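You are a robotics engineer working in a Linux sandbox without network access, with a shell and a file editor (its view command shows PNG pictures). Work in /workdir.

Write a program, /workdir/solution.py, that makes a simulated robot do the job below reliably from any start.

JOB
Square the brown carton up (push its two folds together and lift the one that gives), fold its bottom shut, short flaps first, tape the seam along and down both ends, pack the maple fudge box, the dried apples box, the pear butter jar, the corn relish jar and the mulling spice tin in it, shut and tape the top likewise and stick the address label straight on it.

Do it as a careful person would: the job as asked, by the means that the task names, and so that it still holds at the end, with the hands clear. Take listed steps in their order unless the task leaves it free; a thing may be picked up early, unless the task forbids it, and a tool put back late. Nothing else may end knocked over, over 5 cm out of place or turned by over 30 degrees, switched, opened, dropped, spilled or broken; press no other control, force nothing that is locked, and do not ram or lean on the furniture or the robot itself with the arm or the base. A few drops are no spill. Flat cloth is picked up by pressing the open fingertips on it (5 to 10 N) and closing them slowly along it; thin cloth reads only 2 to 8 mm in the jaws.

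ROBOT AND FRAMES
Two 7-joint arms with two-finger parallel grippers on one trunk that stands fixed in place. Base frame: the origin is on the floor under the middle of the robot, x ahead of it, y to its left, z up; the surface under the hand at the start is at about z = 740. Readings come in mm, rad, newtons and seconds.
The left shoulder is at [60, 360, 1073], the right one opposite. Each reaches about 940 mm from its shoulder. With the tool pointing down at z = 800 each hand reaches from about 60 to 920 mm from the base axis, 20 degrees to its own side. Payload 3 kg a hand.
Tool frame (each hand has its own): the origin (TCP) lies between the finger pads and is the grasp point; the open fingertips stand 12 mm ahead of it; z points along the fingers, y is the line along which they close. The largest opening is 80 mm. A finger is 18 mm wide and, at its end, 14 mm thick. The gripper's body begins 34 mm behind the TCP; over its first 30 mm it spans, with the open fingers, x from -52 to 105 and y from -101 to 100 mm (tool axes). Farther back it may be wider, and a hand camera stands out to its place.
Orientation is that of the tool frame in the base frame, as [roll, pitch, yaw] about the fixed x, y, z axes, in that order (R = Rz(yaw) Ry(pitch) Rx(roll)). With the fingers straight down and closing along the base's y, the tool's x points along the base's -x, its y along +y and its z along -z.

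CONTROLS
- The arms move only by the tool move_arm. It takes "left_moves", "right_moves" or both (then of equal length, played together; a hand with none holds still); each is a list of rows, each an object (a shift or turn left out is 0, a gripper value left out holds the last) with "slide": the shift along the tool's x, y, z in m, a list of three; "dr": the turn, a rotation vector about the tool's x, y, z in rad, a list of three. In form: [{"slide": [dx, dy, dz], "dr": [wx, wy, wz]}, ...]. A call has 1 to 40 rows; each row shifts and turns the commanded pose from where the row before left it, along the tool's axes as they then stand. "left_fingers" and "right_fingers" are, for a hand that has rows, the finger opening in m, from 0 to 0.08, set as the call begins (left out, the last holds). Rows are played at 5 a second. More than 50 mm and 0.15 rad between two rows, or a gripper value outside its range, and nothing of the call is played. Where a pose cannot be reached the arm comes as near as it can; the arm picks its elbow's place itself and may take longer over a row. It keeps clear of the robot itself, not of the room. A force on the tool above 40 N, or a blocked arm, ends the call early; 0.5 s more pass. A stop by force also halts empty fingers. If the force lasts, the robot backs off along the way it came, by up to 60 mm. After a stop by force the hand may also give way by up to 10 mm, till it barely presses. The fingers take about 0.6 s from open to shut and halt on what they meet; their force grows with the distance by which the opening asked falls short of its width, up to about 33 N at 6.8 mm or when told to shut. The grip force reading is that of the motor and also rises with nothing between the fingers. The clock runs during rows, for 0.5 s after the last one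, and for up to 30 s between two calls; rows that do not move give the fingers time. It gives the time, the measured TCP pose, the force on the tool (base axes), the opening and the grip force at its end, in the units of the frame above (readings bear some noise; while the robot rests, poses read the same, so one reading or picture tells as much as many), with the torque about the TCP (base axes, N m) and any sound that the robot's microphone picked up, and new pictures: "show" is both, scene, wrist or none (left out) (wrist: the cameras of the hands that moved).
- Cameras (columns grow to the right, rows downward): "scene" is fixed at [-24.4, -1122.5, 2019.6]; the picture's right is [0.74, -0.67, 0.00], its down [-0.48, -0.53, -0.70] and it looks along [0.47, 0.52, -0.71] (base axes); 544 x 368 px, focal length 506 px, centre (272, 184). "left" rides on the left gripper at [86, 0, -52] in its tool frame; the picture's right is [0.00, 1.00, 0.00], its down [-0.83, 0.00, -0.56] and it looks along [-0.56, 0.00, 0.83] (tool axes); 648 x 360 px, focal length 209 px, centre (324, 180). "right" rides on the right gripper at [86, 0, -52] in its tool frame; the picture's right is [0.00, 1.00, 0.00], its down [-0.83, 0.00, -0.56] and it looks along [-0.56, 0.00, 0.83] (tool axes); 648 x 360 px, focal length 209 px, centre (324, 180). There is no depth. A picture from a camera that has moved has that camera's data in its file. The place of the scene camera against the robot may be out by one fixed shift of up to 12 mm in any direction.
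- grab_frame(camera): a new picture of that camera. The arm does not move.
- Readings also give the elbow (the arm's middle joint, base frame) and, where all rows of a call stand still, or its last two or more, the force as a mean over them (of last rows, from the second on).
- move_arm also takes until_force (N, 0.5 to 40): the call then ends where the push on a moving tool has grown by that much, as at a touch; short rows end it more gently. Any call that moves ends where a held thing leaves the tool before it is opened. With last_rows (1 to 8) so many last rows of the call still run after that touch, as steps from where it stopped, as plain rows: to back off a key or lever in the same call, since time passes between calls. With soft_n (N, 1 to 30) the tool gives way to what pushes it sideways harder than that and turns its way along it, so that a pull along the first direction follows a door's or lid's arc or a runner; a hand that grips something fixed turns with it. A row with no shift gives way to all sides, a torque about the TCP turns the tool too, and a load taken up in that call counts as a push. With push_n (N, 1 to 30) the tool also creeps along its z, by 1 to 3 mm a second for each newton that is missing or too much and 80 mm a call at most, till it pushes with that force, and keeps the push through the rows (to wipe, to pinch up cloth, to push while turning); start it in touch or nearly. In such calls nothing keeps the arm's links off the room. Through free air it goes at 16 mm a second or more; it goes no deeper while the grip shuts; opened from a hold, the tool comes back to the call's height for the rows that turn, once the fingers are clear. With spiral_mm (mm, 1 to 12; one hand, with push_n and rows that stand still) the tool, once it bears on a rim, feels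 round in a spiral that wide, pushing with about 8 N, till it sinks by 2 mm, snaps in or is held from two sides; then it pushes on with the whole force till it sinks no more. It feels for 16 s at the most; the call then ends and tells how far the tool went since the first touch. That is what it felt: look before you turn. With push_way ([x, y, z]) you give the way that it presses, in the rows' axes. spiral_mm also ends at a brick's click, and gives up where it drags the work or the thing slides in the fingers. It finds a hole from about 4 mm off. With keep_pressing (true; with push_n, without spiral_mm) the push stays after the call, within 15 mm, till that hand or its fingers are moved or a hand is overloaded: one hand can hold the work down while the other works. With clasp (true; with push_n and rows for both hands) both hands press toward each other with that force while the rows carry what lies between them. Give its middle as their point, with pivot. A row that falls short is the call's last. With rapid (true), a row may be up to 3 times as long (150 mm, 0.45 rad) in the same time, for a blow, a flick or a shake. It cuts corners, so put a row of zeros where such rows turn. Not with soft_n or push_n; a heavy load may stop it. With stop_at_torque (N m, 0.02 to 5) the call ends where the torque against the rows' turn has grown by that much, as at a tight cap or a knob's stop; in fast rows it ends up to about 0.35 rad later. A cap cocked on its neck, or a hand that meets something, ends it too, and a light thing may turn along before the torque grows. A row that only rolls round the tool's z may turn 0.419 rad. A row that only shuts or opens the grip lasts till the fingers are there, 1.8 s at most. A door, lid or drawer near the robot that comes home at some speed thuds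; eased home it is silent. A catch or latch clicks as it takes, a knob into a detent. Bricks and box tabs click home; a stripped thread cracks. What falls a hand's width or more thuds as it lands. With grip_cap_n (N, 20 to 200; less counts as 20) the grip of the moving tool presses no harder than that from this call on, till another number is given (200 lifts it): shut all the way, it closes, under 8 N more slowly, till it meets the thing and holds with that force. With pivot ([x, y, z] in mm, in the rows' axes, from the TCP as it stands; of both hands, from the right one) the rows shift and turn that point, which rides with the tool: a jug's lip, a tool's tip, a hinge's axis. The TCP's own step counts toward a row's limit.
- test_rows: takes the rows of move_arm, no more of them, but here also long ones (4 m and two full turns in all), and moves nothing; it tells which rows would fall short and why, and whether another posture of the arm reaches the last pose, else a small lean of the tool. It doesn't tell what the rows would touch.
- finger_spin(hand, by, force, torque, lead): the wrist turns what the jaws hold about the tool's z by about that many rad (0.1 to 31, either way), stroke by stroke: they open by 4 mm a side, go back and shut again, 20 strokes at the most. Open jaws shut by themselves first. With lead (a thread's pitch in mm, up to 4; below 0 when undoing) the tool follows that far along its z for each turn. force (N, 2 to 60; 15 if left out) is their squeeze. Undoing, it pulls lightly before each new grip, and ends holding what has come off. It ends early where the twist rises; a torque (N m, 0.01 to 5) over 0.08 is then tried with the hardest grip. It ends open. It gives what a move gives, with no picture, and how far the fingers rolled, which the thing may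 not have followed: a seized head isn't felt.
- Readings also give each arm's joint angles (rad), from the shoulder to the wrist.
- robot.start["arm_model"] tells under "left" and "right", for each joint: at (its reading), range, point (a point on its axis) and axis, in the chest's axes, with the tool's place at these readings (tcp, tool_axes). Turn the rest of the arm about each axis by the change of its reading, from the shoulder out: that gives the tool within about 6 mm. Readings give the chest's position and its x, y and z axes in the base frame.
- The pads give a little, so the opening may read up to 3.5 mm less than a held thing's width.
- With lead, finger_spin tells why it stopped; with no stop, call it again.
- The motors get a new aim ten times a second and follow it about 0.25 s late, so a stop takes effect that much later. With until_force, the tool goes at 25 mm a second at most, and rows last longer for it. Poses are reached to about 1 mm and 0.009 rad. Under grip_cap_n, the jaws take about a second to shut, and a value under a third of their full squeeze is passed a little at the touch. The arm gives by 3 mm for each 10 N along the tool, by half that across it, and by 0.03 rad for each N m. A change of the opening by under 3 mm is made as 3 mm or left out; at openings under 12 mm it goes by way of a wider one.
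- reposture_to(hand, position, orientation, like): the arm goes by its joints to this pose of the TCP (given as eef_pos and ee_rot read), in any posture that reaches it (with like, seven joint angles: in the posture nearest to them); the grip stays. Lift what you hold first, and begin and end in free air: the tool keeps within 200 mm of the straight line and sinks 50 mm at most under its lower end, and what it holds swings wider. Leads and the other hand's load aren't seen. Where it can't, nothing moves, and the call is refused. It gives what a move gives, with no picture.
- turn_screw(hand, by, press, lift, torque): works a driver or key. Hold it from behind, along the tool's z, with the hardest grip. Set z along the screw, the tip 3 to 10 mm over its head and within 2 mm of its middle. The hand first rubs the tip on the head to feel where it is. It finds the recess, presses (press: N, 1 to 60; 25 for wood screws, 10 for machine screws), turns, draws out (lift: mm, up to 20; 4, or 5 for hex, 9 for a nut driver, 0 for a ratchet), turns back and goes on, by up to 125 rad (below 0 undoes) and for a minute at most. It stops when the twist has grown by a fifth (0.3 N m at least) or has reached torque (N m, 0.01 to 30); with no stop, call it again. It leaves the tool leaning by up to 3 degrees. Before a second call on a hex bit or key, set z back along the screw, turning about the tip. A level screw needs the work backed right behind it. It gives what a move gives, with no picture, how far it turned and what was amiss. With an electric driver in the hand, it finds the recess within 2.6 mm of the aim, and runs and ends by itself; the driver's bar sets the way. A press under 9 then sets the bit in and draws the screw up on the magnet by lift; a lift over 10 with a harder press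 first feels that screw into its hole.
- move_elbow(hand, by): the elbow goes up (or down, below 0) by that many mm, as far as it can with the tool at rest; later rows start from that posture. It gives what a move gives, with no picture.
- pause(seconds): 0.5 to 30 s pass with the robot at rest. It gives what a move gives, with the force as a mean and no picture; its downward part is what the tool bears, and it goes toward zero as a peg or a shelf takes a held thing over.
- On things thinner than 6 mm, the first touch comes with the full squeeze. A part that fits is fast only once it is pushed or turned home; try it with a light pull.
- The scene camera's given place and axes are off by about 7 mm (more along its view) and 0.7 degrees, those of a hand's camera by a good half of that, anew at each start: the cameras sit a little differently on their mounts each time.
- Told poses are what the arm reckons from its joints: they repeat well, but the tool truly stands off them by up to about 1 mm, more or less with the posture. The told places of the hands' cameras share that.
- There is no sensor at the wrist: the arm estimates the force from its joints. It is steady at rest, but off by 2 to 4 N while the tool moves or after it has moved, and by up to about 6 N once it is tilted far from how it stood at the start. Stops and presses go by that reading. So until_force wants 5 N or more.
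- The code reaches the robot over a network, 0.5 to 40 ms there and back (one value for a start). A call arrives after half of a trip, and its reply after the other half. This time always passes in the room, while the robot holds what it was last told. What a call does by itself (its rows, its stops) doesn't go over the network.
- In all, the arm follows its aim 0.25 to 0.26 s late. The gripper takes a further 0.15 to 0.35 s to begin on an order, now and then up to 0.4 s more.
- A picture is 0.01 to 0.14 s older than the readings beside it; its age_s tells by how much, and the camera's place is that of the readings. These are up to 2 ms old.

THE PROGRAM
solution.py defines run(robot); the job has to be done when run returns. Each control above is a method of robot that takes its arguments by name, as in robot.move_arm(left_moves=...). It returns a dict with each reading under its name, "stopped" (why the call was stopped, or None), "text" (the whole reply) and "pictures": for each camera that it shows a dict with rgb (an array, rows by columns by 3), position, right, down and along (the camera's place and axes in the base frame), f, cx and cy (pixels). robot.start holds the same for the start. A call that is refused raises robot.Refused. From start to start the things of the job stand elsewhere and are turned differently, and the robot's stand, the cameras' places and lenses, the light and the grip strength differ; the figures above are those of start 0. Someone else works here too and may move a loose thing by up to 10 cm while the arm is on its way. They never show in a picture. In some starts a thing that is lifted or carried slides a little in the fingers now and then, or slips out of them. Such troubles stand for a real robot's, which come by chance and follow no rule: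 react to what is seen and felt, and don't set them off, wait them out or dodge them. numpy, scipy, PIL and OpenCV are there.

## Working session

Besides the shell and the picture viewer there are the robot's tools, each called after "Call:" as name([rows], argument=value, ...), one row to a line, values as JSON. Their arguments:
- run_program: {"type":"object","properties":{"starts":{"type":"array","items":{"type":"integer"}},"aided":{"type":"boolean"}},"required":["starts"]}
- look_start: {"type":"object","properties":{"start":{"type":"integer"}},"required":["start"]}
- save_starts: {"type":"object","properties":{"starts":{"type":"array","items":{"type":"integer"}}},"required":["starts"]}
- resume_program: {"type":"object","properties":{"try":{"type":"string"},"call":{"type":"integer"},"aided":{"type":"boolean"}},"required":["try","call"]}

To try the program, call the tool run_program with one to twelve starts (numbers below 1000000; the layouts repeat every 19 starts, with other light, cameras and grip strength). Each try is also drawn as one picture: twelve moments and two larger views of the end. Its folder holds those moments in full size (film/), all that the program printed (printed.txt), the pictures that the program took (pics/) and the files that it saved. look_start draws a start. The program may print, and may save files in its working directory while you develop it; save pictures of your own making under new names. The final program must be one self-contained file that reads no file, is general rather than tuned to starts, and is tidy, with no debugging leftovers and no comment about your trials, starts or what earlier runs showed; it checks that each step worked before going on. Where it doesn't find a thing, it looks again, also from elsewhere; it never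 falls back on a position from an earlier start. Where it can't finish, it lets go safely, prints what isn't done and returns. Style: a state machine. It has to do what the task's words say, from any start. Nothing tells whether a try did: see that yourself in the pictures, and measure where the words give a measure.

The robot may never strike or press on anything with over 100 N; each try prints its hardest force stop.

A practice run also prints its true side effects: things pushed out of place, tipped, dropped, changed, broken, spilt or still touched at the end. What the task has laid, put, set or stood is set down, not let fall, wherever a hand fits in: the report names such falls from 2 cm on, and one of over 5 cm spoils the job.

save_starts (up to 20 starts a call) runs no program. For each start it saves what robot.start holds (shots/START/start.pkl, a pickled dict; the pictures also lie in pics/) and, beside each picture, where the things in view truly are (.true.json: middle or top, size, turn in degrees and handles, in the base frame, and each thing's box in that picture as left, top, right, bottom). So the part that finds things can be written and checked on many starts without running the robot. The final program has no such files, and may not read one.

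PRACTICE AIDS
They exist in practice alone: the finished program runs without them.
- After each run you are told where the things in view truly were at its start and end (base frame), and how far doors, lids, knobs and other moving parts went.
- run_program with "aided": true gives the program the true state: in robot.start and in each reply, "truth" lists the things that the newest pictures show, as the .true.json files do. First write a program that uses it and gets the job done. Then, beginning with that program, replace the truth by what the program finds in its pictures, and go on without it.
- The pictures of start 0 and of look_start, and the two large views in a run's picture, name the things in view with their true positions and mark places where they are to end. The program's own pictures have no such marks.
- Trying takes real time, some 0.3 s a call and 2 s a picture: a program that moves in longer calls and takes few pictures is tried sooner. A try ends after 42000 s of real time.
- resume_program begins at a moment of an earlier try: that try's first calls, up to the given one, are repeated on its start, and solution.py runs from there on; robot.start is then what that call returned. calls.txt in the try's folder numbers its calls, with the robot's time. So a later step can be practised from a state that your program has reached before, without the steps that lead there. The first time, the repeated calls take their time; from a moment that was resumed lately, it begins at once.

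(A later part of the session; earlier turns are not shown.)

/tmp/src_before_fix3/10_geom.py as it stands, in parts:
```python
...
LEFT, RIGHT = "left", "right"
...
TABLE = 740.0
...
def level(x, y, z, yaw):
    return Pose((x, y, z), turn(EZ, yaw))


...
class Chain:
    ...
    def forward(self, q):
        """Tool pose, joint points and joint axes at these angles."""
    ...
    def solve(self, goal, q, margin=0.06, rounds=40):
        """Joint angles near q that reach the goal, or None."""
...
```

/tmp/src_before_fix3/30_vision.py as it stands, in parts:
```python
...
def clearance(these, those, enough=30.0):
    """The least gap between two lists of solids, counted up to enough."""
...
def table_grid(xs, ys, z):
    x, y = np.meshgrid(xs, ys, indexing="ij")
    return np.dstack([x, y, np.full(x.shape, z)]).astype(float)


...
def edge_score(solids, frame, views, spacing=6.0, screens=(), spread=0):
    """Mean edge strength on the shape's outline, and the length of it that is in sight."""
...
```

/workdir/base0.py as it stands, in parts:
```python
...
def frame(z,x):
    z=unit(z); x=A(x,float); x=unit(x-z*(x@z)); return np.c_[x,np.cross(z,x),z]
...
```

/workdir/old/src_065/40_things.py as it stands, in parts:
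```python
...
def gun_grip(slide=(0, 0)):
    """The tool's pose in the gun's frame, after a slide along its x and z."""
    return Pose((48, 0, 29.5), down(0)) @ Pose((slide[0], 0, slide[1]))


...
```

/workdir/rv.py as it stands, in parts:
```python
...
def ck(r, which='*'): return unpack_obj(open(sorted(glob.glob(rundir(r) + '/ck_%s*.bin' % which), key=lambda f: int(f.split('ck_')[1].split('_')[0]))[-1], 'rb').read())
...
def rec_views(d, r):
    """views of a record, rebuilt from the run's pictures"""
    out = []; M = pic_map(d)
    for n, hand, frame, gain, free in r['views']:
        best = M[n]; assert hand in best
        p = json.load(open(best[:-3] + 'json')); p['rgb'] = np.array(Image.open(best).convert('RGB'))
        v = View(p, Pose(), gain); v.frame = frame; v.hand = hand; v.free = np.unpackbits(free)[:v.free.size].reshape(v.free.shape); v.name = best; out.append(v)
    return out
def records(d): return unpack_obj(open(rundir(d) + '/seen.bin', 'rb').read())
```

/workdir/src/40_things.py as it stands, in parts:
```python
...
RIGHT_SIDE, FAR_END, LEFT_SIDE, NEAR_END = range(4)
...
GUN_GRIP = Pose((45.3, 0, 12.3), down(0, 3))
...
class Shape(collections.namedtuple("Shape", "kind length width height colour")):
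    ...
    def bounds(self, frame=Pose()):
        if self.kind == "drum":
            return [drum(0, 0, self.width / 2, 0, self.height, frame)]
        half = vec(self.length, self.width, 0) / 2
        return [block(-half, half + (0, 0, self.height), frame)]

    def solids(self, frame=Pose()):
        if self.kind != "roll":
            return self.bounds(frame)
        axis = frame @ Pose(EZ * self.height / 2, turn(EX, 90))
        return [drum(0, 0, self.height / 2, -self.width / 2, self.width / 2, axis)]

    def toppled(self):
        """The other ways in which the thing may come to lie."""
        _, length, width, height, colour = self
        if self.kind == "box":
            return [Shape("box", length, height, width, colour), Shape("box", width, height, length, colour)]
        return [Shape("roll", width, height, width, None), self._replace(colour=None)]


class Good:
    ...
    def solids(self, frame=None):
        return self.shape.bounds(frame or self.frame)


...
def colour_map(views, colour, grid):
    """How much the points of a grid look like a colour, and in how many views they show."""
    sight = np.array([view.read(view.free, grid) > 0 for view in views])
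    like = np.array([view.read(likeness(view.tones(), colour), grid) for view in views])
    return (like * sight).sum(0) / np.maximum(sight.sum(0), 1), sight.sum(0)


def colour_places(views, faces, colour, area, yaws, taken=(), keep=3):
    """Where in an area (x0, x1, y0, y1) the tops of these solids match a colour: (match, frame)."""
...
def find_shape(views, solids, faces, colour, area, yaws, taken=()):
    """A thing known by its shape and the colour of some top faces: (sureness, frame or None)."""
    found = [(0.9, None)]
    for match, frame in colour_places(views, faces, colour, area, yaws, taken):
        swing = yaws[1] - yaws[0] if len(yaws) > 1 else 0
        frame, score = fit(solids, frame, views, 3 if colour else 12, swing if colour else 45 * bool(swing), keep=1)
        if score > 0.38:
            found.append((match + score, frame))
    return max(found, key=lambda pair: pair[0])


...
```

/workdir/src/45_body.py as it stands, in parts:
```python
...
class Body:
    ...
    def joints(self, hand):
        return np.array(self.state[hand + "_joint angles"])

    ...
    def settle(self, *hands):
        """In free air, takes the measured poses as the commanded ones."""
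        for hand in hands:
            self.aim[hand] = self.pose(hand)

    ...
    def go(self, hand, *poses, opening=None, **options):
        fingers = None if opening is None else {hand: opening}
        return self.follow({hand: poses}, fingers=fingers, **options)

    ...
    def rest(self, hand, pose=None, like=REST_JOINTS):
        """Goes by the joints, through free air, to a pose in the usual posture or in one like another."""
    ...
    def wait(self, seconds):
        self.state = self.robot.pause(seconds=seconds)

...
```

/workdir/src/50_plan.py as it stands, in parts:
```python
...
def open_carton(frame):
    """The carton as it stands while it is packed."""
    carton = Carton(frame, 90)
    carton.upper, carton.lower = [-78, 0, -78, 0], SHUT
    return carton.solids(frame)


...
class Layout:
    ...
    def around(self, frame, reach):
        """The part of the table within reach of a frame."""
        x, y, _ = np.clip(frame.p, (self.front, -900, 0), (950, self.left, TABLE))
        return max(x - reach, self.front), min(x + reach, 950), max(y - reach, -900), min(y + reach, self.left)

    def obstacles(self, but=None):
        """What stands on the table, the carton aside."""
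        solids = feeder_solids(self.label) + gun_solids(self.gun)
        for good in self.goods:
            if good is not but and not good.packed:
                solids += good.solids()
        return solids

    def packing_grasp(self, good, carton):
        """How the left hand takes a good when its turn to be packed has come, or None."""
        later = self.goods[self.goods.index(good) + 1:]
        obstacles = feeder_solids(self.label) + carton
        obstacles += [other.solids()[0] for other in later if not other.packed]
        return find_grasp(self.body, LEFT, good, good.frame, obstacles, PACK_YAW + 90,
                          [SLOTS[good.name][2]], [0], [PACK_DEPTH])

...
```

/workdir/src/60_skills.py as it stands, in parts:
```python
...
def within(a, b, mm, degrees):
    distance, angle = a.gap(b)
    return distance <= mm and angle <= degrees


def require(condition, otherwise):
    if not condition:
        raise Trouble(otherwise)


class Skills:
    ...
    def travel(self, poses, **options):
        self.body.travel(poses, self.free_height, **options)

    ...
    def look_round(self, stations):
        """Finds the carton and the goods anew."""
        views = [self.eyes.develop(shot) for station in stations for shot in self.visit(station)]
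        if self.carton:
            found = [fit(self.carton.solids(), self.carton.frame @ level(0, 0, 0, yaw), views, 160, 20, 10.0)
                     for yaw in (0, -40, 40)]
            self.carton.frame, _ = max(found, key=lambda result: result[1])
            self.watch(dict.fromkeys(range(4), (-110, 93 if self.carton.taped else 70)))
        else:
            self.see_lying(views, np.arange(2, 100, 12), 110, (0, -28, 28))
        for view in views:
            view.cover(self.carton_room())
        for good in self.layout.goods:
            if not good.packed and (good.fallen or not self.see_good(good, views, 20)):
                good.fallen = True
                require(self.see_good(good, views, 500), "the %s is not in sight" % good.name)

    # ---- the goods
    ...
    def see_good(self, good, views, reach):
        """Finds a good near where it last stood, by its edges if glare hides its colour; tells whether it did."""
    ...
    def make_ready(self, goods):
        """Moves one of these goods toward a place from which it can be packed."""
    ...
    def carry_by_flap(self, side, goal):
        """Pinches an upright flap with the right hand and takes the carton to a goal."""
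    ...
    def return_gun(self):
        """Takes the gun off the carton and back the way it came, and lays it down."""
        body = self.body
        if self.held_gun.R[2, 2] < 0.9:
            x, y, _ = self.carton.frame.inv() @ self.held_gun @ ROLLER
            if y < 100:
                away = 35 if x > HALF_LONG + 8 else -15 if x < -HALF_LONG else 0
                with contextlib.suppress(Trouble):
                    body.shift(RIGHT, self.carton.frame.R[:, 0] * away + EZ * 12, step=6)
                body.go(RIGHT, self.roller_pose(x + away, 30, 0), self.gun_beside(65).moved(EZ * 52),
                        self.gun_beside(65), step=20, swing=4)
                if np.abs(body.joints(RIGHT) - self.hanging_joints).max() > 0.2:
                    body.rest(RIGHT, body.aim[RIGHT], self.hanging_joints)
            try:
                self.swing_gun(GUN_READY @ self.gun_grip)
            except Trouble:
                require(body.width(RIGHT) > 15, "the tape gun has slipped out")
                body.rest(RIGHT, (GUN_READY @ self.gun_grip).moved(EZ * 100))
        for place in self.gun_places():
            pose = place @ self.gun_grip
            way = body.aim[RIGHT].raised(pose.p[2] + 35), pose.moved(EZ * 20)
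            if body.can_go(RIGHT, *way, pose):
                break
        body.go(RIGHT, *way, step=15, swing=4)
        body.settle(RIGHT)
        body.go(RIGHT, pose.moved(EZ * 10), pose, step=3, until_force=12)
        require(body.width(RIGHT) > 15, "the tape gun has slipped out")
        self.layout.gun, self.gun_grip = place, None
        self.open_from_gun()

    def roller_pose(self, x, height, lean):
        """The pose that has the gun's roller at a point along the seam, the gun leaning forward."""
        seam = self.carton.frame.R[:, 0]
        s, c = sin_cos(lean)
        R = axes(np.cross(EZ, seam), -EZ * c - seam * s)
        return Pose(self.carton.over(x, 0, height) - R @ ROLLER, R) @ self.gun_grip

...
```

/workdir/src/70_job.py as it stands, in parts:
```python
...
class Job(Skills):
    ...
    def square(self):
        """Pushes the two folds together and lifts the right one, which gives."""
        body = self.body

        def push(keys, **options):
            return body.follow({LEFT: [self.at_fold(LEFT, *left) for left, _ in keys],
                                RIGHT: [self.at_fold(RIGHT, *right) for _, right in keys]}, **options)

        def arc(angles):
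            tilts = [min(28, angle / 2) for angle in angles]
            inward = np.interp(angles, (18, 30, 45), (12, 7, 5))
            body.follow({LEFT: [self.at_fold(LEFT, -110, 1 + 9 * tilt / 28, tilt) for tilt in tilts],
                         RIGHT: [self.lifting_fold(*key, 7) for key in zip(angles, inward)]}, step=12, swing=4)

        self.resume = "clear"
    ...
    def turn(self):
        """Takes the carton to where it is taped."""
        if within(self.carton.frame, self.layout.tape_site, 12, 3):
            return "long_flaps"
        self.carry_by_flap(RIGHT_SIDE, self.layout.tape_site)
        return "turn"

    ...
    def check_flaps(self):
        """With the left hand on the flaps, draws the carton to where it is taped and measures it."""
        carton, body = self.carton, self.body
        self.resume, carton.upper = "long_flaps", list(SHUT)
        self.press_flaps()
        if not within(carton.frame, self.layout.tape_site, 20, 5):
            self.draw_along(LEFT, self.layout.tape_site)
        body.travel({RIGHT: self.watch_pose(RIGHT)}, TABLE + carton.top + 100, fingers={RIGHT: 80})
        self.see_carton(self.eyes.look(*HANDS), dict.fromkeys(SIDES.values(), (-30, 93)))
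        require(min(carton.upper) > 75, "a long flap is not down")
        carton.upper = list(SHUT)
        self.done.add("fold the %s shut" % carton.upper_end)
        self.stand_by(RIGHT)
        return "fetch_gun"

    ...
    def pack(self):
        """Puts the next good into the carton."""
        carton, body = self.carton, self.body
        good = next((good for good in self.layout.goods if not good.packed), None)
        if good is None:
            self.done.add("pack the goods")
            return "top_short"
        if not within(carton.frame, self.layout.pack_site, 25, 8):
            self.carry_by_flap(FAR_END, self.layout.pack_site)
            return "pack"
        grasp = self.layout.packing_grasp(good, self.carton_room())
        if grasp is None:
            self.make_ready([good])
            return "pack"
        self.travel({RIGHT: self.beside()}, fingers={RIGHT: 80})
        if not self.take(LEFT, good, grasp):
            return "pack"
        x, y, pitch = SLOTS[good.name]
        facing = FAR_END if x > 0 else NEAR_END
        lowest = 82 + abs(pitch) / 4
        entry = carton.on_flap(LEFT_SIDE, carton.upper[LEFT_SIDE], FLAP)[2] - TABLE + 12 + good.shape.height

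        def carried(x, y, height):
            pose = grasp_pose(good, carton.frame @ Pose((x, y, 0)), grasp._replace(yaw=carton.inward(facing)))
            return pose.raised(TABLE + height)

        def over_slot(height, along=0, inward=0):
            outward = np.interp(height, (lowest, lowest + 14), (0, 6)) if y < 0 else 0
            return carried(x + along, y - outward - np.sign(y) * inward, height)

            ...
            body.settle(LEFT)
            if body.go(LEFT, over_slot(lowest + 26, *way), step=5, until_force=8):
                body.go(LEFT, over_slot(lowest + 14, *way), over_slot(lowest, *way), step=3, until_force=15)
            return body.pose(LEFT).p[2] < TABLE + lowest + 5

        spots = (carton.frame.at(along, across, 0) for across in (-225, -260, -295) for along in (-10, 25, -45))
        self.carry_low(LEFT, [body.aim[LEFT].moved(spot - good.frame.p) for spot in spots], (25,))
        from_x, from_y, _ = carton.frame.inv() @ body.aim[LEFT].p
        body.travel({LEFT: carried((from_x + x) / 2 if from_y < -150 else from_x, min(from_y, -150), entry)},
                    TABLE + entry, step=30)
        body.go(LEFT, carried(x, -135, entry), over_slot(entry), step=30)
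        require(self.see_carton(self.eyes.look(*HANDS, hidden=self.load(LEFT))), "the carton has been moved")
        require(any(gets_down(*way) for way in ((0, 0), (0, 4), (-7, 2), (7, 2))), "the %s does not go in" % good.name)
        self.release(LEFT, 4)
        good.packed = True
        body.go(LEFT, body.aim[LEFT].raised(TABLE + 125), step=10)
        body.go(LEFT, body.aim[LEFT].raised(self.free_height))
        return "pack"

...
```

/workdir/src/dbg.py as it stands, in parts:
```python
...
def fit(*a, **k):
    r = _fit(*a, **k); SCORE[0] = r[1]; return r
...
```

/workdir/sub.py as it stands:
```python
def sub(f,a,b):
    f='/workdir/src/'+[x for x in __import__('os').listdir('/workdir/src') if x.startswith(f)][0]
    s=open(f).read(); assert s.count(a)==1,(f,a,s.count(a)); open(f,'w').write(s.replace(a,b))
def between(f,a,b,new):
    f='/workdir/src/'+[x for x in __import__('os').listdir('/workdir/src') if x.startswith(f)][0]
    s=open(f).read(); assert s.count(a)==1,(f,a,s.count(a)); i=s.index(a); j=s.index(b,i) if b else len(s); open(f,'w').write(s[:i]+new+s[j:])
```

View /workdir/runs/106_start63/film.png

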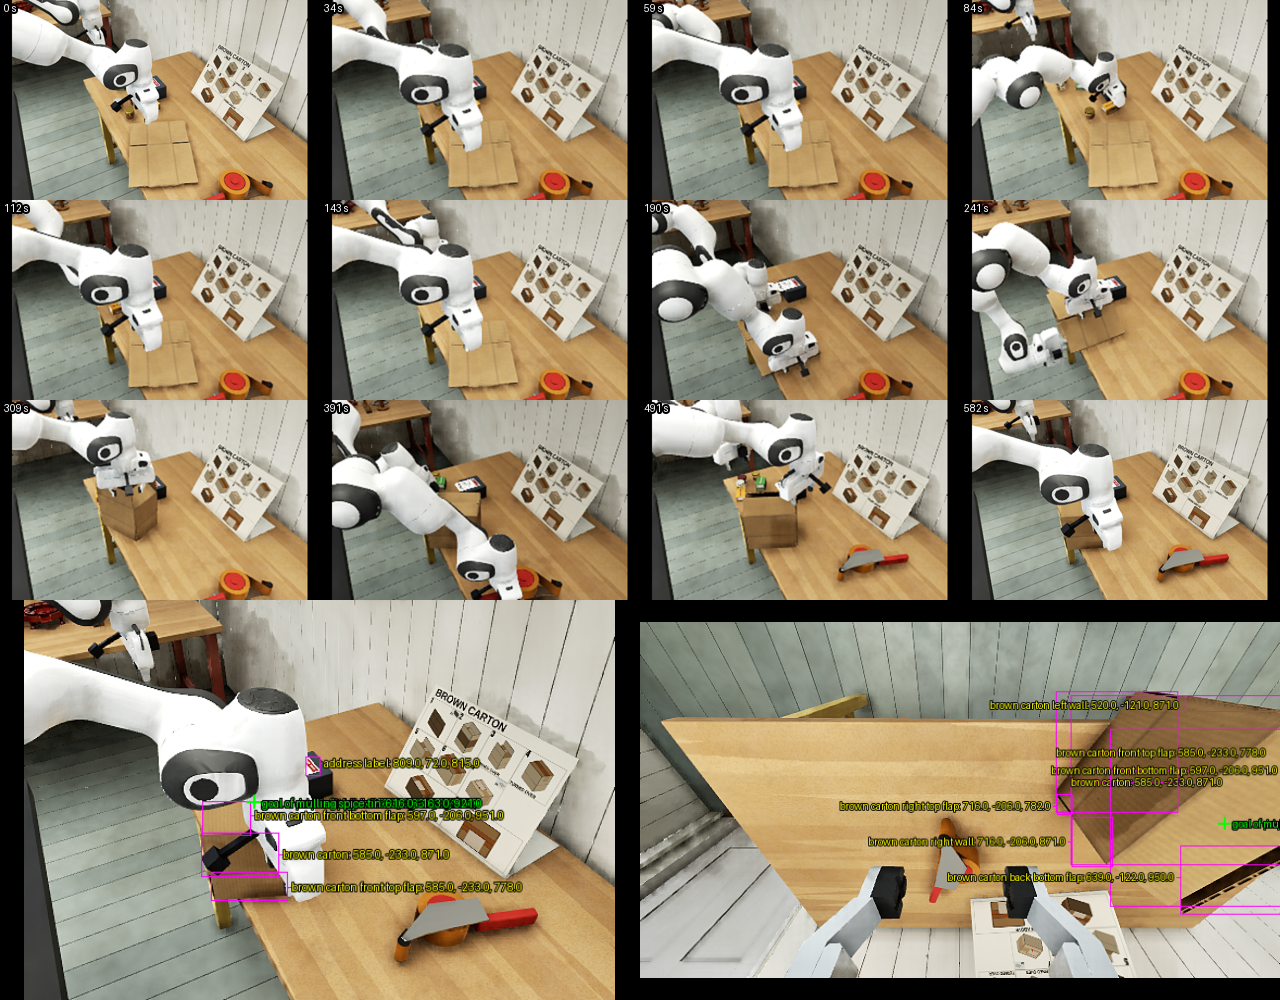

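```bash
cd /workdir && grep -l "right hand): the held thing left" runs/*/log.txt | while read f; do echo "$f: $(grep -B60 'right hand): the held thing left' $f | grep '^==' | tail -1 | cut -c1-40) $(grep 'right hand): the held thing left' $f | head -1 | cut -c1-50)"; done; echo; echo "starts with taping:"; grep -l "== run_tape" runs/*/log.txt | sed 's/.*start\([0-9]*\).*/\1/' | sort -n | uniq | tr '\n' ' '; echo; echo "both tapings:"; grep -l "== label" runs/*/log.txt | sed 's/.*start\([0-9]*\).*/\1/' | sort -n | uniq | tr '\n' ' '; echo; echo "left slips:"; grep -c "left hand): the held thing left" runs/*/log.txt | grep -v ":0" | sed 's/runs.//; s/.log.txt//' | tr '\n' ' '
```

```text
runs/060_start9/log.txt:    #230 t=410 R[ 688 -564  962] e[ 38.4 -44.3 -98. 
runs/061_start9/log.txt: == tape #158 t=0   #201 t=392 R[ 692 -423 1100] e[41.9 96.6 40.3] F
runs/071_start46/log.txt: == tape #157 t=0   #159 t=363 R[ 812 -345  996] e[-39.7 -54.9 -50. 
runs/106_start63/log.txt: == start_tape #167 t=405 [ 44  28   0 10   #190 t=433 R[ 874 -293 1060] e[ 55.1 -31.9 -53.7

starts with taping:
9 13 38 39 40 42 43 44 46 48 51 58 59 60 64 68 69 71 72 73 74 75 79 80 81 
both tapings:
9 38 42 43 44 46 48 51 59 60 64 68 69 71 72 73 74 75 79 81 
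left slips:
062_start38:1 062_start39:1 092_start39:2 092_start40:1 092_start48:3 096_start46:1 104_start60:3 106_start79:3 106_start80:1 106_start81:2 
```

```bash
cd /workdir && cat > /tmp/j5.py <<'EOF'
import sys; sys.path.insert(0,'/workdir')
from rv import *
job=ck('106_start58','213_run_tape')
ch=job.body.chain[RIGHT]
print(np.degrees(ch.low),np.degrees(ch.high))
def family(pose,q0):
    """solutions round the elbow's swivel"""
    out=[]
    for sgn in (1,-1):
        q=ch.solve(pose,q0,margin=-0.5,rounds=80)
        if q is None: return []
        prev=None
        for i in range(60):
            tool,points,ax=ch.forward(q)
            J=np.vstack([np.cross(ax,tool.p-points).T/300,ax.T])
            n=np.linalg.svd(J)[2][-1]
            if prev is None: n=n*sgn*np.sign(n[0])
            elif n@prev<0: n=-n
            prev=n
            q2=ch.solve(pose,q+n*0.12,margin=-0.5)
            if q2 is None: break
            q=q2; out.append((sgn*(i+1),np.degrees(q),ch.forward(q)[1][3]))
    return sorted(out,key=lambda t:t[0])
print(job.carton.frame.p,job.carton.frame.yaw)
for key in ((98,8,20),(123,2,45),(125,-6,65),(125,-8,86)):
    p=job.roller_pose(*key)
    print(key,p.p)
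    for i,q,e in family(p,np.radians([-11,1,39,159,145,70,-32]))[::6]:
        if e[2]>1000: print('   ',i,q.astype(int),e.astype(int))
EOF
python3 /tmp/j5.py
```

```text
[-164.  -99. -164.    6. -164.  -33. -209.] [164.  99. 164. 174. 164. 179. 119.]
[ 633.2 -173.3  740. ] 148.04355300167992
(98, 8, 20) [ 529.3  -88.2 1129.2]
    -18 [-62 -83  77 153 161  93  69] [ -13  -46 1127]
    -12 [-54 -55  70 151 145  80  48] [ -19 -114 1273]
    -6 [-38 -31  57 148 136  65  32] [   4 -227 1366]
    1 [ -7 -18  28 146 131  53  21] [  36 -316 1396]
    7 [ 21 -15   0 145 130  47  15] [  54 -360 1399]
    13 [ 50 -17 -26 144 130  41  10] [  74 -401 1396]
    19 [ 78 -25 -52 142 130  32   0] [ 107 -459 1380]
    25 [ 98 -42 -68 138 136  18 -20] [ 164 -538 1326]
    31 [106 -58 -75 134 153   9 -50] [ 209 -584 1257]
    37 [109 -68 -80 131 175   6 -83] [ 234 -605 1200]
    43 [ 110  -78  -84  132  198    7 -115] [ 246 -618 1142]
    49 [ 110  -78  -84  132  196    7 -113] [ 246 -617 1147]
    55 [ 111  -81  -85  133  203    8 -124] [ 248 -621 1125]
(123, 2, 45) [ 441.6  -33.5 1090.2]
    -18 [ -38 -100   88  161  175   75   56] [-132 -101 1018]
    -12 [-35 -71  78 160 164  70  31] [-132 -122 1187]
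    -6 [-26 -45  65 158 156  61   8] [ -86 -205 1321]
    1 [ -1 -25  38 156 153  51 -12] [ -16 -306 1386]
    7 [ 25 -20  10 155 153  46 -23] [  23 -360 1397]
    13 [ 53 -20 -17 154 153  42 -32] [  58 -405 1396]
    19 [ 80 -26 -45 152 155  37 -45] [ 102 -458 1381]
    25 [ 99 -41 -66 150 161  30 -68] [ 166 -530 1330]
    31 [108 -61 -77 148 173  25 -98] [ 222 -589 1238]
    37 [ 111  -81  -85  148  186   25 -131] [ 252 -618 1126]
    43 [ 112  -92  -88  149  192   27 -147] [ 256 -620 1064]
    49 [ 112  -92  -88  149  192   27 -147] [ 256 -620 1064]
    55 [ 112  -92  -88  149  192   27 -147] [ 256 -620 1064]
(125, -6, 65) [ 399.2   -7.1 1033.7]
    -18 [-26 -94  98 161 185  62  27] [-185 -147 1038]
    -12 [-27 -65  87 162 178  63   1] [-156 -154 1206]
    -6 [-21 -38  72 161 172  61 -24] [ -76 -220 1335]
    1 [  1 -19  44 160 168  57 -45] [   9 -304 1391]
    7 [ 28 -14  14 160 166  55 -54] [  47 -342 1399]
    13 [ 56 -14 -14 159 166  54 -60] [  76 -372 1399]
    19 [ 84 -18 -43 159 165  51 -69] [ 112 -410 1391]
    25 [106 -32 -69 158 165  47 -86] [ 174 -479 1354]
    31 [ 114  -57  -84  156  167   41 -113] [ 244 -562 1251]
    37 [ 115  -82  -92  155  172   37 -144] [ 271 -606 1110]
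(125, -8, 86) [374.3   8.4 966.4]
    -60 [-29 -63 101 161 195  65 -27] [-151 -147 1201]
    -54 [-29 -63 101 161 195  65 -27] [-151 -147 1201]
    -48 [-29 -63 101 161 195  65 -27] [-151 -147 1201]
    -42 [-29 -63 101 161 195  65 -27] [-151 -147 1201]
    -36 [-29 -63 101 161 195  65 -27] [-151 -147 1201]
    -30 [-29 -63 101 161 195  65 -27] [-151 -147 1201]
    -24 [-29 -63 101 161 195  65 -27] [-151 -147 1201]
    -18 [-30 -58 100 161 194  66 -31] [-138 -149 1225]
    -12 [-34 -32  93 162 185  71 -55] [ -37 -193 1336]
    -6 [-29  -6  78 162 175  71 -77] [  80 -278 1388]
    1 [  3  -2  44 162 173  70 -82] [ 103 -299 1391]
    7 [ 32  -1  15 162 173  70 -83] [ 108 -303 1391]
    13 [ 61  -1 -14 162 173  70 -84] [ 112 -306 1391]
    19 [ 90  -1 -43 162 172  70 -84] [ 116 -310 1391]
    25 [118  -4 -72 162 171  70 -87] [ 129 -322 1390]
    31 [ 130  -25  -92  161  164   65 -106] [ 213 -413 1356]
    37 [ 127  -54  -98  159  158   56 -132] [ 285 -522 1244]
    43 [ 121  -83 -104  156  157   46 -159] [ 293 -587 1090]
```

```bash
cd /workdir && cat > /tmp/j5b.py <<'EOF'
import sys; sys.path.insert(0,'/workdir')
from rv import *
job=ck('106_start58','213_run_tape')
ch=job.body.chain[RIGHT]
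print(job.gun_grip.p)
job.gun_grip=GUN_GRIP
def j(pose,q0=np.radians([30,-14,14,160,166,55,-54])):
    q=ch.solve(pose,q0,margin=-0.6,rounds=80)
    return None if q is None else np.degrees(q)
for x,y in ((622,-170),(622,-200),(622,-230),(645,-170),(645,-200),(666,-126),(666,-170)):
  for yaw in (148,152,156,160):
    job.carton.frame=level(x,y,TABLE,yaw)
    out='%d %d %d: '%(x,y,yaw)
    for key in ((123,2,45),(125,-6,65),(125,-8,76),(125,-8,86),(120,-56,86)):
        q=j(job.roller_pose(*key)); out+=' j5=%d j4=%d |'%(q[4],q[3])
    far=[l for l in range(-60,-30,2) if all(ch.solve(job.roller_pose(-140,h,l),np.radians([-16,46,15,75,91,64,101]),margin=0.03) is not None for h in (20,-52))]
    q=j(job.roller_pose(-140,-52,-56),np.radians([-16,46,15,75,91,64,101]))
    print(out,far[:1],q.astype(int) if q is not None else None)
EOF
python3 /tmp/j5b.py; for d in runs/10[456]_start*; do grep -B4 "== fetch_gun" $d/log.txt | grep see_carton | head -1 | cut -c19-45 | tr '\n' ' '; grep -m1 "== stow_gun" $d/log.txt | sed 's/.*\] \[/[/'; done
```

```text
[44.4 -0.  12.3]
622 -170 148:  j5=153 j4=156 | j5=166 j4=161 | j5=171 j4=162 | j5=173 j4=163 | j5=170 j4=161 | [-56] [-16  62  13  61  89  66 111]
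622 -170 152:  j5=145 j4=159 | j5=158 j4=164 | j5=163 j4=166 | j5=165 j4=166 | j5=162 j4=164 | [-52] [-13  68  12  51  86  69 116]
622 -170 156:  j5=137 j4=161 | j5=150 j4=167 | j5=155 j4=169 | j5=157 j4=169 | j5=154 j4=167 | [-48] [-10  77  12  35  82  72 123]
622 -170 160:  j5=128 j4=163 | j5=141 j4=170 | j5=146 j4=172 | j5=148 j4=172 | j5=145 j4=169 | [-44] None
622 -200 148:  j5=148 j4=159 | j5=161 j4=165 | j5=166 j4=166 | j5=169 j4=167 | j5=166 j4=165 | [-56] [-17  63  12  58  88  68 113]
622 -200 152:  j5=139 j4=162 | j5=153 j4=168 | j5=158 j4=170 | j5=161 j4=170 | j5=157 j4=168 | [-52] [-15  69  11  48  85  71 118]
622 -200 156:  j5=131 j4=164 | j5=144 j4=171 | j5=149 j4=173 | j5=152 j4=173 | j5=148 j4=170 | [-48] None
622 -200 160:  j5=122 j4=166 | j5=134 j4=173 | j5=139 j4=175 | j5=142 j4=175 | j5=138 j4=172 | [-44] None
622 -230 148:  j5=142 j4=162 | j5=156 j4=168 | j5=161 j4=170 | j5=164 j4=170 | j5=161 j4=168 | [-54] [-19  65  11  55  87  71 114]
622 -230 152:  j5=133 j4=165 | j5=147 j4=171 | j5=153 j4=173 | j5=155 j4=173 | j5=152 j4=170 | [-50] [-17  72  10  43  84  74 120]
622 -230 156:  j5=124 j4=166 | j5=138 j4=174 | j5=143 j4=176 | j5=145 j4=176 | j5=141 j4=172 | [-46] None
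622 -230 160:  j5=115 j4=168 | j5=127 j4=175 | j5=132 j4=178 | j5=134 j4=178 | j5=130 j4=173 | [-42] None
645 -170 148:  j5=150 j4=153 | j5=163 j4=158 | j5=167 j4=159 | j5=169 j4=160 | j5=167 j4=158 | [-52] [-14  69  12  48  87  66 117]
645 -170 152:  j5=143 j4=156 | j5=155 j4=161 | j5=160 j4=163 | j5=162 j4=163 | j5=159 j4=161 | [-48] None
645 -170 156:  j5=135 j4=158 | j5=147 j4=164 | j5=151 j4=166 | j5=154 j4=166 | j5=151 j4=164 | [-44] None
645 -170 160:  j5=126 j4=160 | j5=138 j4=167 | j5=143 j4=169 | j5=145 j4=169 | j5=142 j4=166 | [-38] None
645 -200 148:  j5=146 j4=156 | j5=158 j4=162 | j5=163 j4=163 | j5=165 j4=164 | j5=162 j4=162 | [-50] [-15  71  11  44  86  68 119]
645 -200 152:  j5=137 j4=159 | j5=150 j4=165 | j5=155 j4=166 | j5=157 j4=167 | j5=154 j4=164 | [-46] None
645 -200 156:  j5=129 j4=161 | j5=141 j4=167 | j5=146 j4=169 | j5=148 j4=170 | j5=146 j4=167 | [-42] None
645 -200 160:  j5=121 j4=162 | j5=132 j4=169 | j5=136 j4=171 | j5=138 j4=172 | j5=136 j4=168 | [-36] None
666 -126 148:  j5=155 j4=145 | j5=166 j4=150 | j5=170 j4=151 | j5=171 j4=151 | j5=169 j4=150 | [-48] [ -8  79  11  31  86  63 123]
666 -126 152:  j5=147 j4=148 | j5=159 j4=153 | j5=163 j4=155 | j5=164 j4=155 | j5=162 j4=153 | [-44] None
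666 -126 156:  j5=140 j4=150 | j5=151 j4=156 | j5=155 j4=158 | j5=157 j4=158 | j5=155 j4=156 | [-38] None
666 -126 160:  j5=132 j4=153 | j5=143 j4=159 | j5=147 j4=161 | j5=149 j4=161 | j5=147 j4=159 | [] None
666 -170 148:  j5=148 j4=150 | j5=160 j4=155 | j5=164 j4=157 | j5=166 j4=157 | j5=164 j4=155 | [-48] None
666 -170 152:  j5=141 j4=153 | j5=153 j4=158 | j5=157 j4=160 | j5=159 j4=161 | j5=157 j4=158 | [-42] None
666 -170 156:  j5=133 j4=155 | j5=144 j4=161 | j5=149 j4=163 | j5=151 j4=163 | j5=149 j4=161 | [-36] None
666 -170 160:  j5=125 j4=156 | j5=136 j4=163 | j5=140 j4=165 | j5=142 j4=166 | j5=140 j4=163 | [] None
[ 629.  -171.2] 150.3 sk88  [108 -55 -83 150 154  29 -78]
[ 632.  -175.4] 150.2 sk89  [107 -56 -82 148 153  26 -73]
[ 632.  -173.1] 148.4 sk90  [110 -57 -84 148 154  28 -75]
[ 633.5 -173.9] 149.5 sk89  [109 -54 -84 150 152  30 -77]
[ 660.6 -140.5] 150.4 sk89  [118 -57 -88 143 156  28 -83]
[ 630.4 -174.7] 150.8 sk89  [106 -52 -81 150 148  28 -64]
[ 678.3 -145.3] 150.4 sk89  [118 -55 -88 139 150  25 -70]
[ 632.9 -174.8] 149.6 sk88  [109 -55 -84 150 156  30 -82]
[ 632.3 -174.8] 149.9 sk90  [108 -51 -82 150 150  30 -72]
[ 675.3 -129.6] 149.7 sk88  [122 -57 -91 138 153  27 -80]
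[ 633.2 -174.9] 149.2 sk89  [108 -55 -83 148 152  28 -71]
[ 634.6 -174.2] 148.0 sk90  [ 631.7 -175.2] 148.4 sk90  [109 -60 -83 150 158  27 -82]
[ 634.9 -172.2] 149.4 sk89  [ 634.2 -176.7] 149.0 sk90  [108 -57 -83 148 155  26 -75]
[ 634.2 -174.2] 149.0 sk89  [109 -59 -84 147 157  26 -79]
[ 633.  -175.8] 150.2 sk89  [107 -56 -82 148 153  26 -74]
```

```bash
cd /workdir && grep -n "held thing left" runs/106_start79/log.txt | cut -c1-60; n=$(grep -n -m1 "held thing left" runs/106_start79/log.txt | cut -d: -f1); sed -n "$((n-7)),$((n+75))p" runs/106_start79/log.txt | grep -v "^   (" | sed 's/ e\[[^]]*\]//g; s/ F\[[^]]*\]//g; s/  */ /g' | cut -c1-130
```

```text
40:  #38 t=83 L[674 -65 802] e[ 0.4 -0.3  0.2] F[-1.   0.4 -
511:  #413 t=979 L[671 144 916] e[ 4.1 -1.4 -3.9] F[-0.1  0.
555:  #461 t=1120 L[692 184 808] e[0.2 0.5 0.6] F[-0.6 -0.4 
 >#33 see_good corn [691.4 291.4] true [-2.4 -1.1 23. ] yaw-56 tilt0 sc0.65 0.3s
== clear #33 t=71 [-19 36 27 107 -24 41 -85] [-10 -8 -3 129 0 58 -13]
 #34 t=76 L[672 -62 826] w62.6 
 >#35 see_good pear [673.1 -64.8] true [-1.1 1.8 23. ] yaw+20 tilt0 sc0.60 0.3s
 #36 t=79 L[673 -65 777] w62.6 
 #37 t=81 L[673 -65 778] w46.7 g20 
 #38 t=83 L[674 -65 802] w38.1 stopped in row 4 (left hand): the held thing left the tool; the commanded pose is now the measured 
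== recover #38 t=83 [ 23 57 16 72 -17 53 3] [-10 -8 -3 129 0 58 -13]
 #39 t=84 R[ 540 -480 1090] w79.9 
 #40 t=84 R[ 540 -480 1090] w79.9 
 #41 t=85 repose R[ 540 -480 1060] w79.9 
 #42 t=88 L[673 -65 808] w0.0 
 #43 t=89 L[674 -65 799] w0.0 
 #44 t=90 L[674 -64 799] w0.0 stopped in row 3 (left hand): the force on the tool changed by as much as was asked; the commanded p
== recover #44 t=90 [ 23 57 15 73 -16 51 2] [-10 -8 -3 129 0 58 -13]
 #45 t=91 R[ 540 -480 1090] w79.9 
 #46 t=92 R[ 540 -480 1090] w79.9 
 #47 t=92 repose R[ 540 -479 1060] w79.9 
 #48 t=93 L[673 -64 829] w0.0 
 #49 t=95 L[673 -64 942] w0.0 
 #50 t=98 repose L[ 520 330 1060] w0.0 
 #51 t=101 L[640 140 930] w79.7 R[ 699 -230 949] w79.9 
 #54 t=103 L[ 620 150 1010] w79.7 R[ 620 -380 1010] w79.9 
 #57 t=106 L[700 130 960] w79.7 R[ 700 -481 961] w79.9 
 >#59 see_lying [ 725.2 -245.6] -85.8 op3 true [ 0.4 -0.3 2. ] yaw-0 tilt0 kw178 rw2 sc0.49 39.2s
 >#59 see_good maple [872.9 -95.1] true [-0.8 0.2 18. ] yaw-1 tilt0 sc0.61 0.2s
 >#59 see_good dried [691. 215.8] true [ 0.1 1.2 22. ] yaw-1 tilt0 sc0.78 0.2s
 >#59 see_good pear ('roll', 48, 47, 48) [ 791.6 -425.9] true [299.2 222.9 23. ] yaw-51 tilt0 sc0.65 1.4s
 >#59 see_good corn [691.5 293. ] true [-0.8 -0.8 23. ] yaw-56 tilt0 sc0.63 0.1s
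 >#59 see_good mulli [596.4 276.1] true [-1.4 1.3 20. ] yaw-3 tilt0 sc0.62 0.1s
== clear #59 t=106 [ 13 37 14 80 -25 77 -45] [ -6 29 -10 93 24 68 53]
 #60 t=140 L[ 518 330 1059] w79.7 
 #61 t=141 repose L[ 520 330 1060] w79.7 
 #62 t=147 R[ 792 -424 829] w62.1 
 >#63 see_good pear ('roll', 48, 47, 48) [ 791.6 -425.9] true [299.2 222.9 23. ] yaw-51 tilt0 sc0.09 0.5s
== recover #63 t=147 [ 1 -14 2 136 0 57 3] [-12 50 10 78 -10 51 -73]
 #64 t=148 R[ 792 -425 859] w62.1 
 #65 t=150 R[ 792 -425 943] w62.1 
 #66 t=152 repose R[ 540 -479 1060] w62.1 
 #67 t=153 L[ 519 330 1090] w79.7 
 #68 t=153 L[ 519 330 1090] w79.7 
 #69 t=154 repose L[ 520 330 1060] w79.7 
 #70 t=157 L[640 139 929] w79.7 R[ 700 -230 949] w79.9 
 #73 t=159 L[ 620 151 1011] w79.7 R[ 620 -380 1011] w79.9 
 #76 t=163 L[700 129 960] w79.7 R[ 700 -479 960] w79.9 
 >#78 see_lying [ 724.9 -246. ] -85.8 op3 true [-0. 0.1 2. ] yaw-0 tilt0 kw178 rw2 sc0.49 37.2s
 >#78 see_good maple [871.2 -95.5] true [ 0.8 0.4 18. ] yaw-1 tilt0 sc0.62 0.2s
 >#78 see_good dried [691. 216.2] true [ 0.1 0.8 22. ] yaw-1 tilt0 sc0.79 0.2s
 >#78 see_good pear ('roll', 48, 47, 48) [ 793. -425.4] true [243.9 282.3 23. ] yaw-39 tilt0 sc0.30 1.6s
 >#78 see_good corn [691.5 293. ] true [-0.8 -0.8 23. ] yaw-56 tilt0 sc0.64 0.1s
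 >#78 see_good mulli [596.8 275.8] true [-1.5 0.8 20. ] yaw-3 tilt0 sc0.59 0.1s
== clear #78 t=163 [ 13 37 14 80 -25 76 -44] [-7 29 -9 92 24 69 52]
 #79 t=196 L[ 520 331 1060] w79.7 
 #80 t=197 repose L[ 520 330 1060] w79.7 
 #81 t=202 R[ 793 -426 828] w62.1 
 >#82 see_good pear ('roll', 48, 47, 48) [ 793. -425.4] true [243.9 282.3 23. ] yaw-39 tilt0 sc0.10 0.6s
== recover #82 t=202 [ 1 -13 2 135 0 58 2] [-11 51 8 77 -8 51 -61]
 #83 t=204 R[ 793 -426 858] w62.1 
 #84 t=206 R[ 793 -426 943] w62.1 
 #85 t=208 repose R[ 540 -480 1060] w62.1 
 #86 t=209 L[ 520 330 1090] w79.7 
 #87 t=209 L[ 520 330 1090] w79.7 
 #88 t=210 repose L[ 520 330 1060] w79.7 
 #89 t=213 L[640 140 930] w79.7 R[ 701 -230 950] w79.9 
 #92 t=216 L[ 620 150 1011] w79.7 R[ 620 -380 1011] w79.9 
 #95 t=219 L[700 131 959] w79.7 R[ 700 -480 960] w79.9 
 >#97 see_lying [ 724.9 -245.6] -85.8 op3 true [0.4 0. 2. ] yaw-0 tilt0 kw178 rw2 sc0.50 43.5s
 >#97 see_good maple [872. -95.] true [-0. 0. 18.] yaw-1 tilt0 sc0.62 0.2s
 >#97 see_good dried [691. 215.8] true [ 0.1 1.2 22. ] yaw-1 tilt0 sc0.78 0.2s
 >#97 see_good pear ('drum', 48, 48, 47) [665.4 -76.5] true [ 1.1 1.1 23. ] yaw-39 tilt0 sc0.31 1.7s
 >#97 see_good corn [691.5 293. ] true [-0.8 -0.8 23. ] yaw-56 tilt0 sc0.63 0.1s
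 >#97 see_good mulli [596.8 275.9] true [-1.4 0.9 20. ] yaw-3 tilt0 sc0.60 0.1s
== clear #97 t=219 [ 13 37 14 80 -25 76 -45] [ -6 29 -10 92 24 69 52]
 #98 t=252 R[ 540 -480 1060] w79.9 
 #99 t=253 repose R[ 540 -480 1060] w79.9 
```

```bash
cd /workdir && cat > /tmp/fp.py <<'EOF'
import sys; sys.path.insert(0,'/workdir')
from rv import *
d='106_start79'
R=[r for r in records(d) if r['kind']=='see_good' and r['state']=='recover' and r['args'][0].fallen]
job=ck(d,'59_')
for r in R:
    g=r['args'][0]; views=rec_views(d,r)
    print(g.name,g.frame.p,r['args'][1:], np.array(r['truth'][g.name]['centre']) if g.name in r['truth'] else None)
    tr=r['truth'].get(g.name)
    if 'pear' not in g.name: continue
    taken=job.layout.obstacles(but=[x for x in job.layout.goods if x.name==g.name][0])
    for shape in [g.upright]+g.upright.toppled():
        yaws=[0] if shape.kind=='drum' else np.arange(-90,90,7.5)
        for m,f in colour_places(views,shape.bounds(),shape.colour,job.layout.around(g.frame,500),yaws,taken):
            f2,sc=fit(shape.solids(),f,views,3 if shape.colour else 12,0 if shape.kind=='drum' else 45,keep=1)
            print('   ',shape.kind,bool(shape.colour),f2.p[:2],'m%.2f sc%.2f len%d'%(m,sc,edge_score(shape.solids(),f2,views)[1]), colour_map(views,shape.colour,table_grid([f2.p[0]],[f2.p[1]],TABLE+47))[1])
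EOF
python3 /tmp/fp.py
```

```text
pear butter jar [673.7 -64.5 740. ] [500] [665. -75. 763.]
    drum True [665.  -76.1] m0.54 sc0.65 len1542 [[5]]
    roll False [948.2  28.9] m0.54 sc0.36 len1392 [[5]]
    roll False [864.4 -66.7] m0.54 sc0.35 len996 [[2]]
    roll False [942.6  29.9] m0.52 sc0.35 len1368 [[4]]
    drum False [845.9 -61.6] m0.55 sc0.29 len1164 [[3]]
    drum False [665. -76.] m0.52 sc0.65 len1542 [[5]]
    drum False [936.   20.6] m0.52 sc0.35 len1350 [[4]]
pear butter jar [ 791.6 -425.9  740. ] [500] [665. -75. 763.]
    drum True [665.4 -76. ] m0.54 sc0.65 len1542 [[5]]
    roll False [ 767.4 -608.2] m0.59 sc0.41 len612 [[2]]
    roll False [948.6  29.4] m0.54 sc0.36 len1392 [[5]]
    roll False [836.  -33.5] m0.53 sc0.38 len1194 [[4]]
    drum False [846.  -60.6] m0.55 sc0.30 len1164 [[3]]
    drum False [ 754.5 -606.6] m0.52 sc0.30 len618 [[2]]
    drum False [936.4  21.1] m0.52 sc0.36 len1356 [[4]]
pear butter jar [ 793.  -425.4  740. ] [500] [665. -75. 763.]
    drum True [665.4 -76. ] m0.53 sc0.65 len1542 [[5]]
    roll False [ 771.  -608.6] m0.59 sc0.42 len618 [[2]]
    roll False [948.5  29.4] m0.54 sc0.37 len1392 [[5]]
    roll False [861.9 -64.2] m0.52 sc0.34 len1134 [[2]]
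    drum False [847.4 -61.9] m0.55 sc0.29 len1176 [[3]]
    drum False [ 773.9 -608.2] m0.53 sc0.31 len618 [[2]]
    drum False [936.4  21.4] m0.52 sc0.37 len1344 [[4]]
mulling spice tin [670.7 143.7 740. ] [500] [698. 200. 765.]
mulling spice tin [697.2 195.8 740. ] [500] [690. 180. 765.]
mulling spice tin [692.  184.1 740. ] [500] [694. 180. 765.]
```

```bash
cd /workdir && sed -i 's/    tr=r\[.truth.\].get(g.name)/    [v.cover(flat_solids(r["flat"])) for v in views]/' /tmp/fp.py && python3 /tmp/fp.py | head -17
```

```text
pear butter jar [673.7 -64.5 740. ] [500] [665. -75. 763.]
    drum True [665.  -76.7] m0.56 sc0.64 len1350 [[4]]
    roll False [ 791.6 -425.9] m0.67 sc0.72 len84 [[1]]
    roll False [948.2  28.9] m0.54 sc0.36 len1392 [[5]]
    roll False [663.  -91.2] m0.54 sc0.45 len1116 [[2]]
    drum False [ 800.4 -443.1] m0.65 sc0.40 len144 [[1]]
    drum False [849.1 -59.1] m0.55 sc0.30 len1128 [[3]]
    drum False [665.  -76.7] m0.53 sc0.64 len1350 [[4]]
pear butter jar [ 791.6 -425.9  740. ] [500] [665. -75. 763.]
    drum True [665.4 -76. ] m0.55 sc0.65 len1356 [[4]]
    roll False [ 808.6 -428.4] m0.64 sc0.58 len126 [[1]]
    roll False [ 767.4 -608.2] m0.59 sc0.41 len612 [[2]]
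    roll False [948.6  29.4] m0.54 sc0.36 len1392 [[5]]
    drum False [ 803.5 -443.5] m0.61 sc0.43 len138 [[1]]
    drum False [846.  -60.6] m0.55 sc0.30 len1158 [[3]]
    drum False [ 754.5 -606.6] m0.52 sc0.30 len618 [[2]]
pear butter jar [ 793.  -425.4  740. ] [500] [665. -75. 763.]
```

```bash
cd /workdir && cat > /tmp/e.py <<'EOF'
from sub import *
sub('40','''        if score > 0.38:
            found.append((match + score, frame))
''','''        score *= min(1, edge_score(solids, frame, views)[1] / 250)
        if score > 0.38:
            found.append((match + score, frame))
''')
sub('60','''                require(self.see_good(good, views, 500), "the %s is not in sight" % good.name)
''','''                require(any(self.see_good(good, views, reach) for reach in (60, 500)),
                        "the %s is not in sight" % good.name)
''')
sub('60','''        body = self.body
        body.settle(*hands)
        for hand, (good, _) in list(self.held.items()):
''','''        body = self.body
        body.wait(1.5)
        body.settle(*hands)
        for hand, (good, _) in list(self.held.items()):
''')
sub('60','''                if np.abs(body.joints(RIGHT) - self.hanging_joints).max() > 0.2:
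                    body.rest(RIGHT, body.aim[RIGHT], self.hanging_joints)
''','''            if np.abs(body.joints(RIGHT) - self.hanging_joints).max() > 0.2:
                body.rest(RIGHT, body.aim[RIGHT], self.hanging_joints)
''')
sub('70','''        body.travel({LEFT: carried((from_x + x) / 2 if from_y < -150 else from_x, min(from_y, -150), entry)},
                    TABLE + entry, step=30)
        body.go(LEFT, carried(x, -135, entry), over_slot(entry), step=30)
''','''        body.travel({LEFT: carried(from_x / 2 if from_y < -150 else from_x, min(from_y, -150), entry)},
                    TABLE + entry, step=30)
        body.go(LEFT, carried(x / 4, -135, entry), carried(x / 2, y, entry), over_slot(entry), step=30)
''')
sub('70','''        if not within(carton.frame, self.layout.pack_site, 25, 8):
            self.carry_by_flap(FAR_END, self.layout.pack_site)
            return "pack"
''','''        if not within(carton.frame, self.layout.pack_site, 25, 8):
            in_the_way = self.layout.goods_in(open_carton(self.layout.pack_site))
            if in_the_way:
                self.make_ready(in_the_way)
            else:
                self.carry_by_flap(FAR_END, self.layout.pack_site)
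            return "pack"
''')
sub('50','''    def packing_grasp(self, good, carton):
''','''    def goods_in(self, room):
        return [good for good in self.goods if not good.packed and clearance(good.solids(), room) < 0]

    def packing_grasp(self, good, carton):
''')
sub('70','''        """Takes the carton to where it is taped."""
        if within(self.carton.frame, self.layout.tape_site, 12, 3):
            return "long_flaps"
        self.carry_by_flap(RIGHT_SIDE, self.layout.tape_site)
''','''        """Takes the carton to where it is taped, and past that by what shutting it will turn it back."""
        site = self.layout.tape_site @ level(0, 5, 0, 2.5)
        if within(self.carton.frame, site, 12, 2):
            return "long_flaps"
        self.carry_by_flap(RIGHT_SIDE, site)
''')
sub('70','''        require(min(carton.upper) > 75, "a long flap is not down")
''','''        require(min(carton.upper) > (60 if carton.taped else 75), "a long flap is not down")
''')
EOF
python3 /tmp/e.py; for d in runs/10[456]_start*; do grep -B3 -m1 "== long_flaps" $d/log.txt >/dev/null; awk '/== turn/{f=1} /== fetch_gun/{exit} f&&/see_carton/{printf "%s ", substr($0,20,22)}' $d/log.txt; echo; done; cat > /tmp/reg.py <<'EOF'
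import sys,glob; sys.path.insert(0,'/workdir')
from rv import *
L=[]
for d in sorted(glob.glob('runs/10[56]_start*')):
    d=d[5:]
    for r in records(d):
        if r['kind']=='see_good' and len(r['views'])==1 and r['args'][0].name in r['truth']:
            g=r['args'][0]; t=r['truth'][g.name]; v=rec_views(d,r)
            f=level(t['centre'][0],t['centre'][1],TABLE,t['yaw'])
            L.append((int(edge_score(g.shape.solids(),f,v)[1]),d,g.name[:5]))
print(len(L),sorted(L)[:12])
EOF
python3 /tmp/reg.py
```

```text
647.4 -82. ] 119.5 sk8  622.4 -171.2] 151.5 s  622.8 -169.6] 152.0 s  629.  -171.2] 150.3 s 
641.4 -79. ] 116.8 sk8  624.9 -172.5] 151.0 s  622.9 -172.5] 152.4 s  632.  -175.4] 150.2 s 

644.4 -84.8] 117.4 sk9  622.9 -171.2] 150.8 s  620.8 -172.8] 151.8 s  632.  -173.1] 148.4 s 
641.4 -80.6] 117.0 sk8  624.5 -171.7] 151.3 s  623.2 -171.3] 152.5 s  633.5 -173.9] 149.5 s 
 660.2 -128.8] 117.7 s  655.9 -141.1] 151.3 s  654.7 -141.1] 151.7 s  660.6 -140.5] 150.4 s 
643.6 -86.2] 116.6 sk8  624.1 -172.5] 151.5 s  622.9 -173.3] 152.4 s  630.4 -174.7] 150.8 s 
675.5 -92.7] 118.3 sk8  669.2 -141.4] 151.7 s  667.5 -143.1] 151.9 s  678.3 -145.3] 150.4 s 
642.  -80.6] 116.7 sk8  624.1 -173.2] 150.8 s  624.2 -171.9] 151.3 s  632.9 -174.8] 149.6 s 
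643.1 -84.8] 117.1 sk9  623.7 -171.3] 151.3 s  621.2 -173. ] 152.0 s  632.3 -174.8] 149.9 s 
671.8 -78.2] 117.4 sk8  667.  -127.4] 151.7 s  667.  -127.1] 152.2 s  675.3 -129.6] 149.7 s 
642.8 -79.8] 117.0 sk8  624.9 -171.2] 151.0 s  624.1 -171.7] 152.4 s  633.2 -174.9] 149.2 s 
642.8 -83.2] 116.2 sk9  624.5 -172.1] 151.0 s  620.9 -172.5] 151.7 s  634.6 -174.2] 148.0 s 
643.9 -79.8] 117.8 sk9  621.6 -172.7] 151.3 s  619.6 -172.2] 152.5 s  631.7 -175.2] 148.4 s 
642.2 -80.8] 117.0 sk8  624.9 -170.4] 151.5 s  623.7 -169.7] 152.6 s  634.9 -172.2] 149.4 s 
643.3 -84.3] 116.2 sk9  624.1 -174.2] 150.8 s  622.5 -175. ] 152.0 s  634.2 -176.7] 149.0 s 
638.6 -75.1] 116.9 sk8  625.8 -171.7] 150.8 s  624.2 -170.8] 152.0 s  634.2 -174.2] 149.0 s 
642.1 -80.1] 117.7 sk8  624.1 -171.7] 150.8 s  622.6 -170.4] 152.0 s  633.  -175.8] 150.2 s 
174 [(0, '106_start79', 'pear '), (216, '106_start79', 'mulli'), (216, '106_start79', 'mulli'), (240, '106_start59', 'pear '), (258, '106_start79', 'pear '), (276, '106_start79', 'mulli'), (282, '105_start64', 'mulli'), (282, '105_start64', 'mulli'), (282, '105_start71', 'mulli'), (282, '105_start72', 'mulli'), (282, '105_start73', 'mulli'), (282, '105_start74', 'mulli')]
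```

```bash
cd /workdir && for d in runs/10[456]_start*; do echo -n "${d#runs/} "; grep -h "roll \[-138" $d/log.txt | awk '{printf "%s ", $5}'; awk '/== top_short/{f=1} f&&/== fetch_gun/{print l; exit} /see_carton/{l=substr($0,20,22)}' $d/log.txt | tr '\n' ' '; echo; done
```

```text
104_start43 -52.] -52.]  625.2 -166.7] 152.7 s 
104_start60 -52.] -52.]  625.8 -166.2] 152.5 s 
104_start64 
104_start68 -56.] -52.]  624.9 -165.8] 153.2 s 
104_start69 -52.] -56.]  626.6 -166.5] 152.3 s 
104_start71 -48.] 
105_start64 -52.] -52.]  625.8 -165.8] 152.5 s 
105_start71 -40.] -40.]  669.5 -133.8] 152.7 s 
105_start72 -52.] -52.]  624.5 -166.2] 152.9 s 
105_start73 -52.] -52.]  626.1 -165.4] 152.5 s 
105_start74 -44.] -40.]  667.9 -122. ] 152.9 s 
105_start75 -52.] -52.]  624.2 -164.3] 153.4 s 
106_start58 -56.] 
106_start59 -52.] -56.] -52.]  627.5 -165.1] 152.5 s 
106_start63 -56.] 
106_start79 -52.] -52.]  624.1 -165. ] 153.2 s 
106_start80 -52.] 
106_start81 -52.] -52.]  625.3 -166.2] 152.7 s 
```

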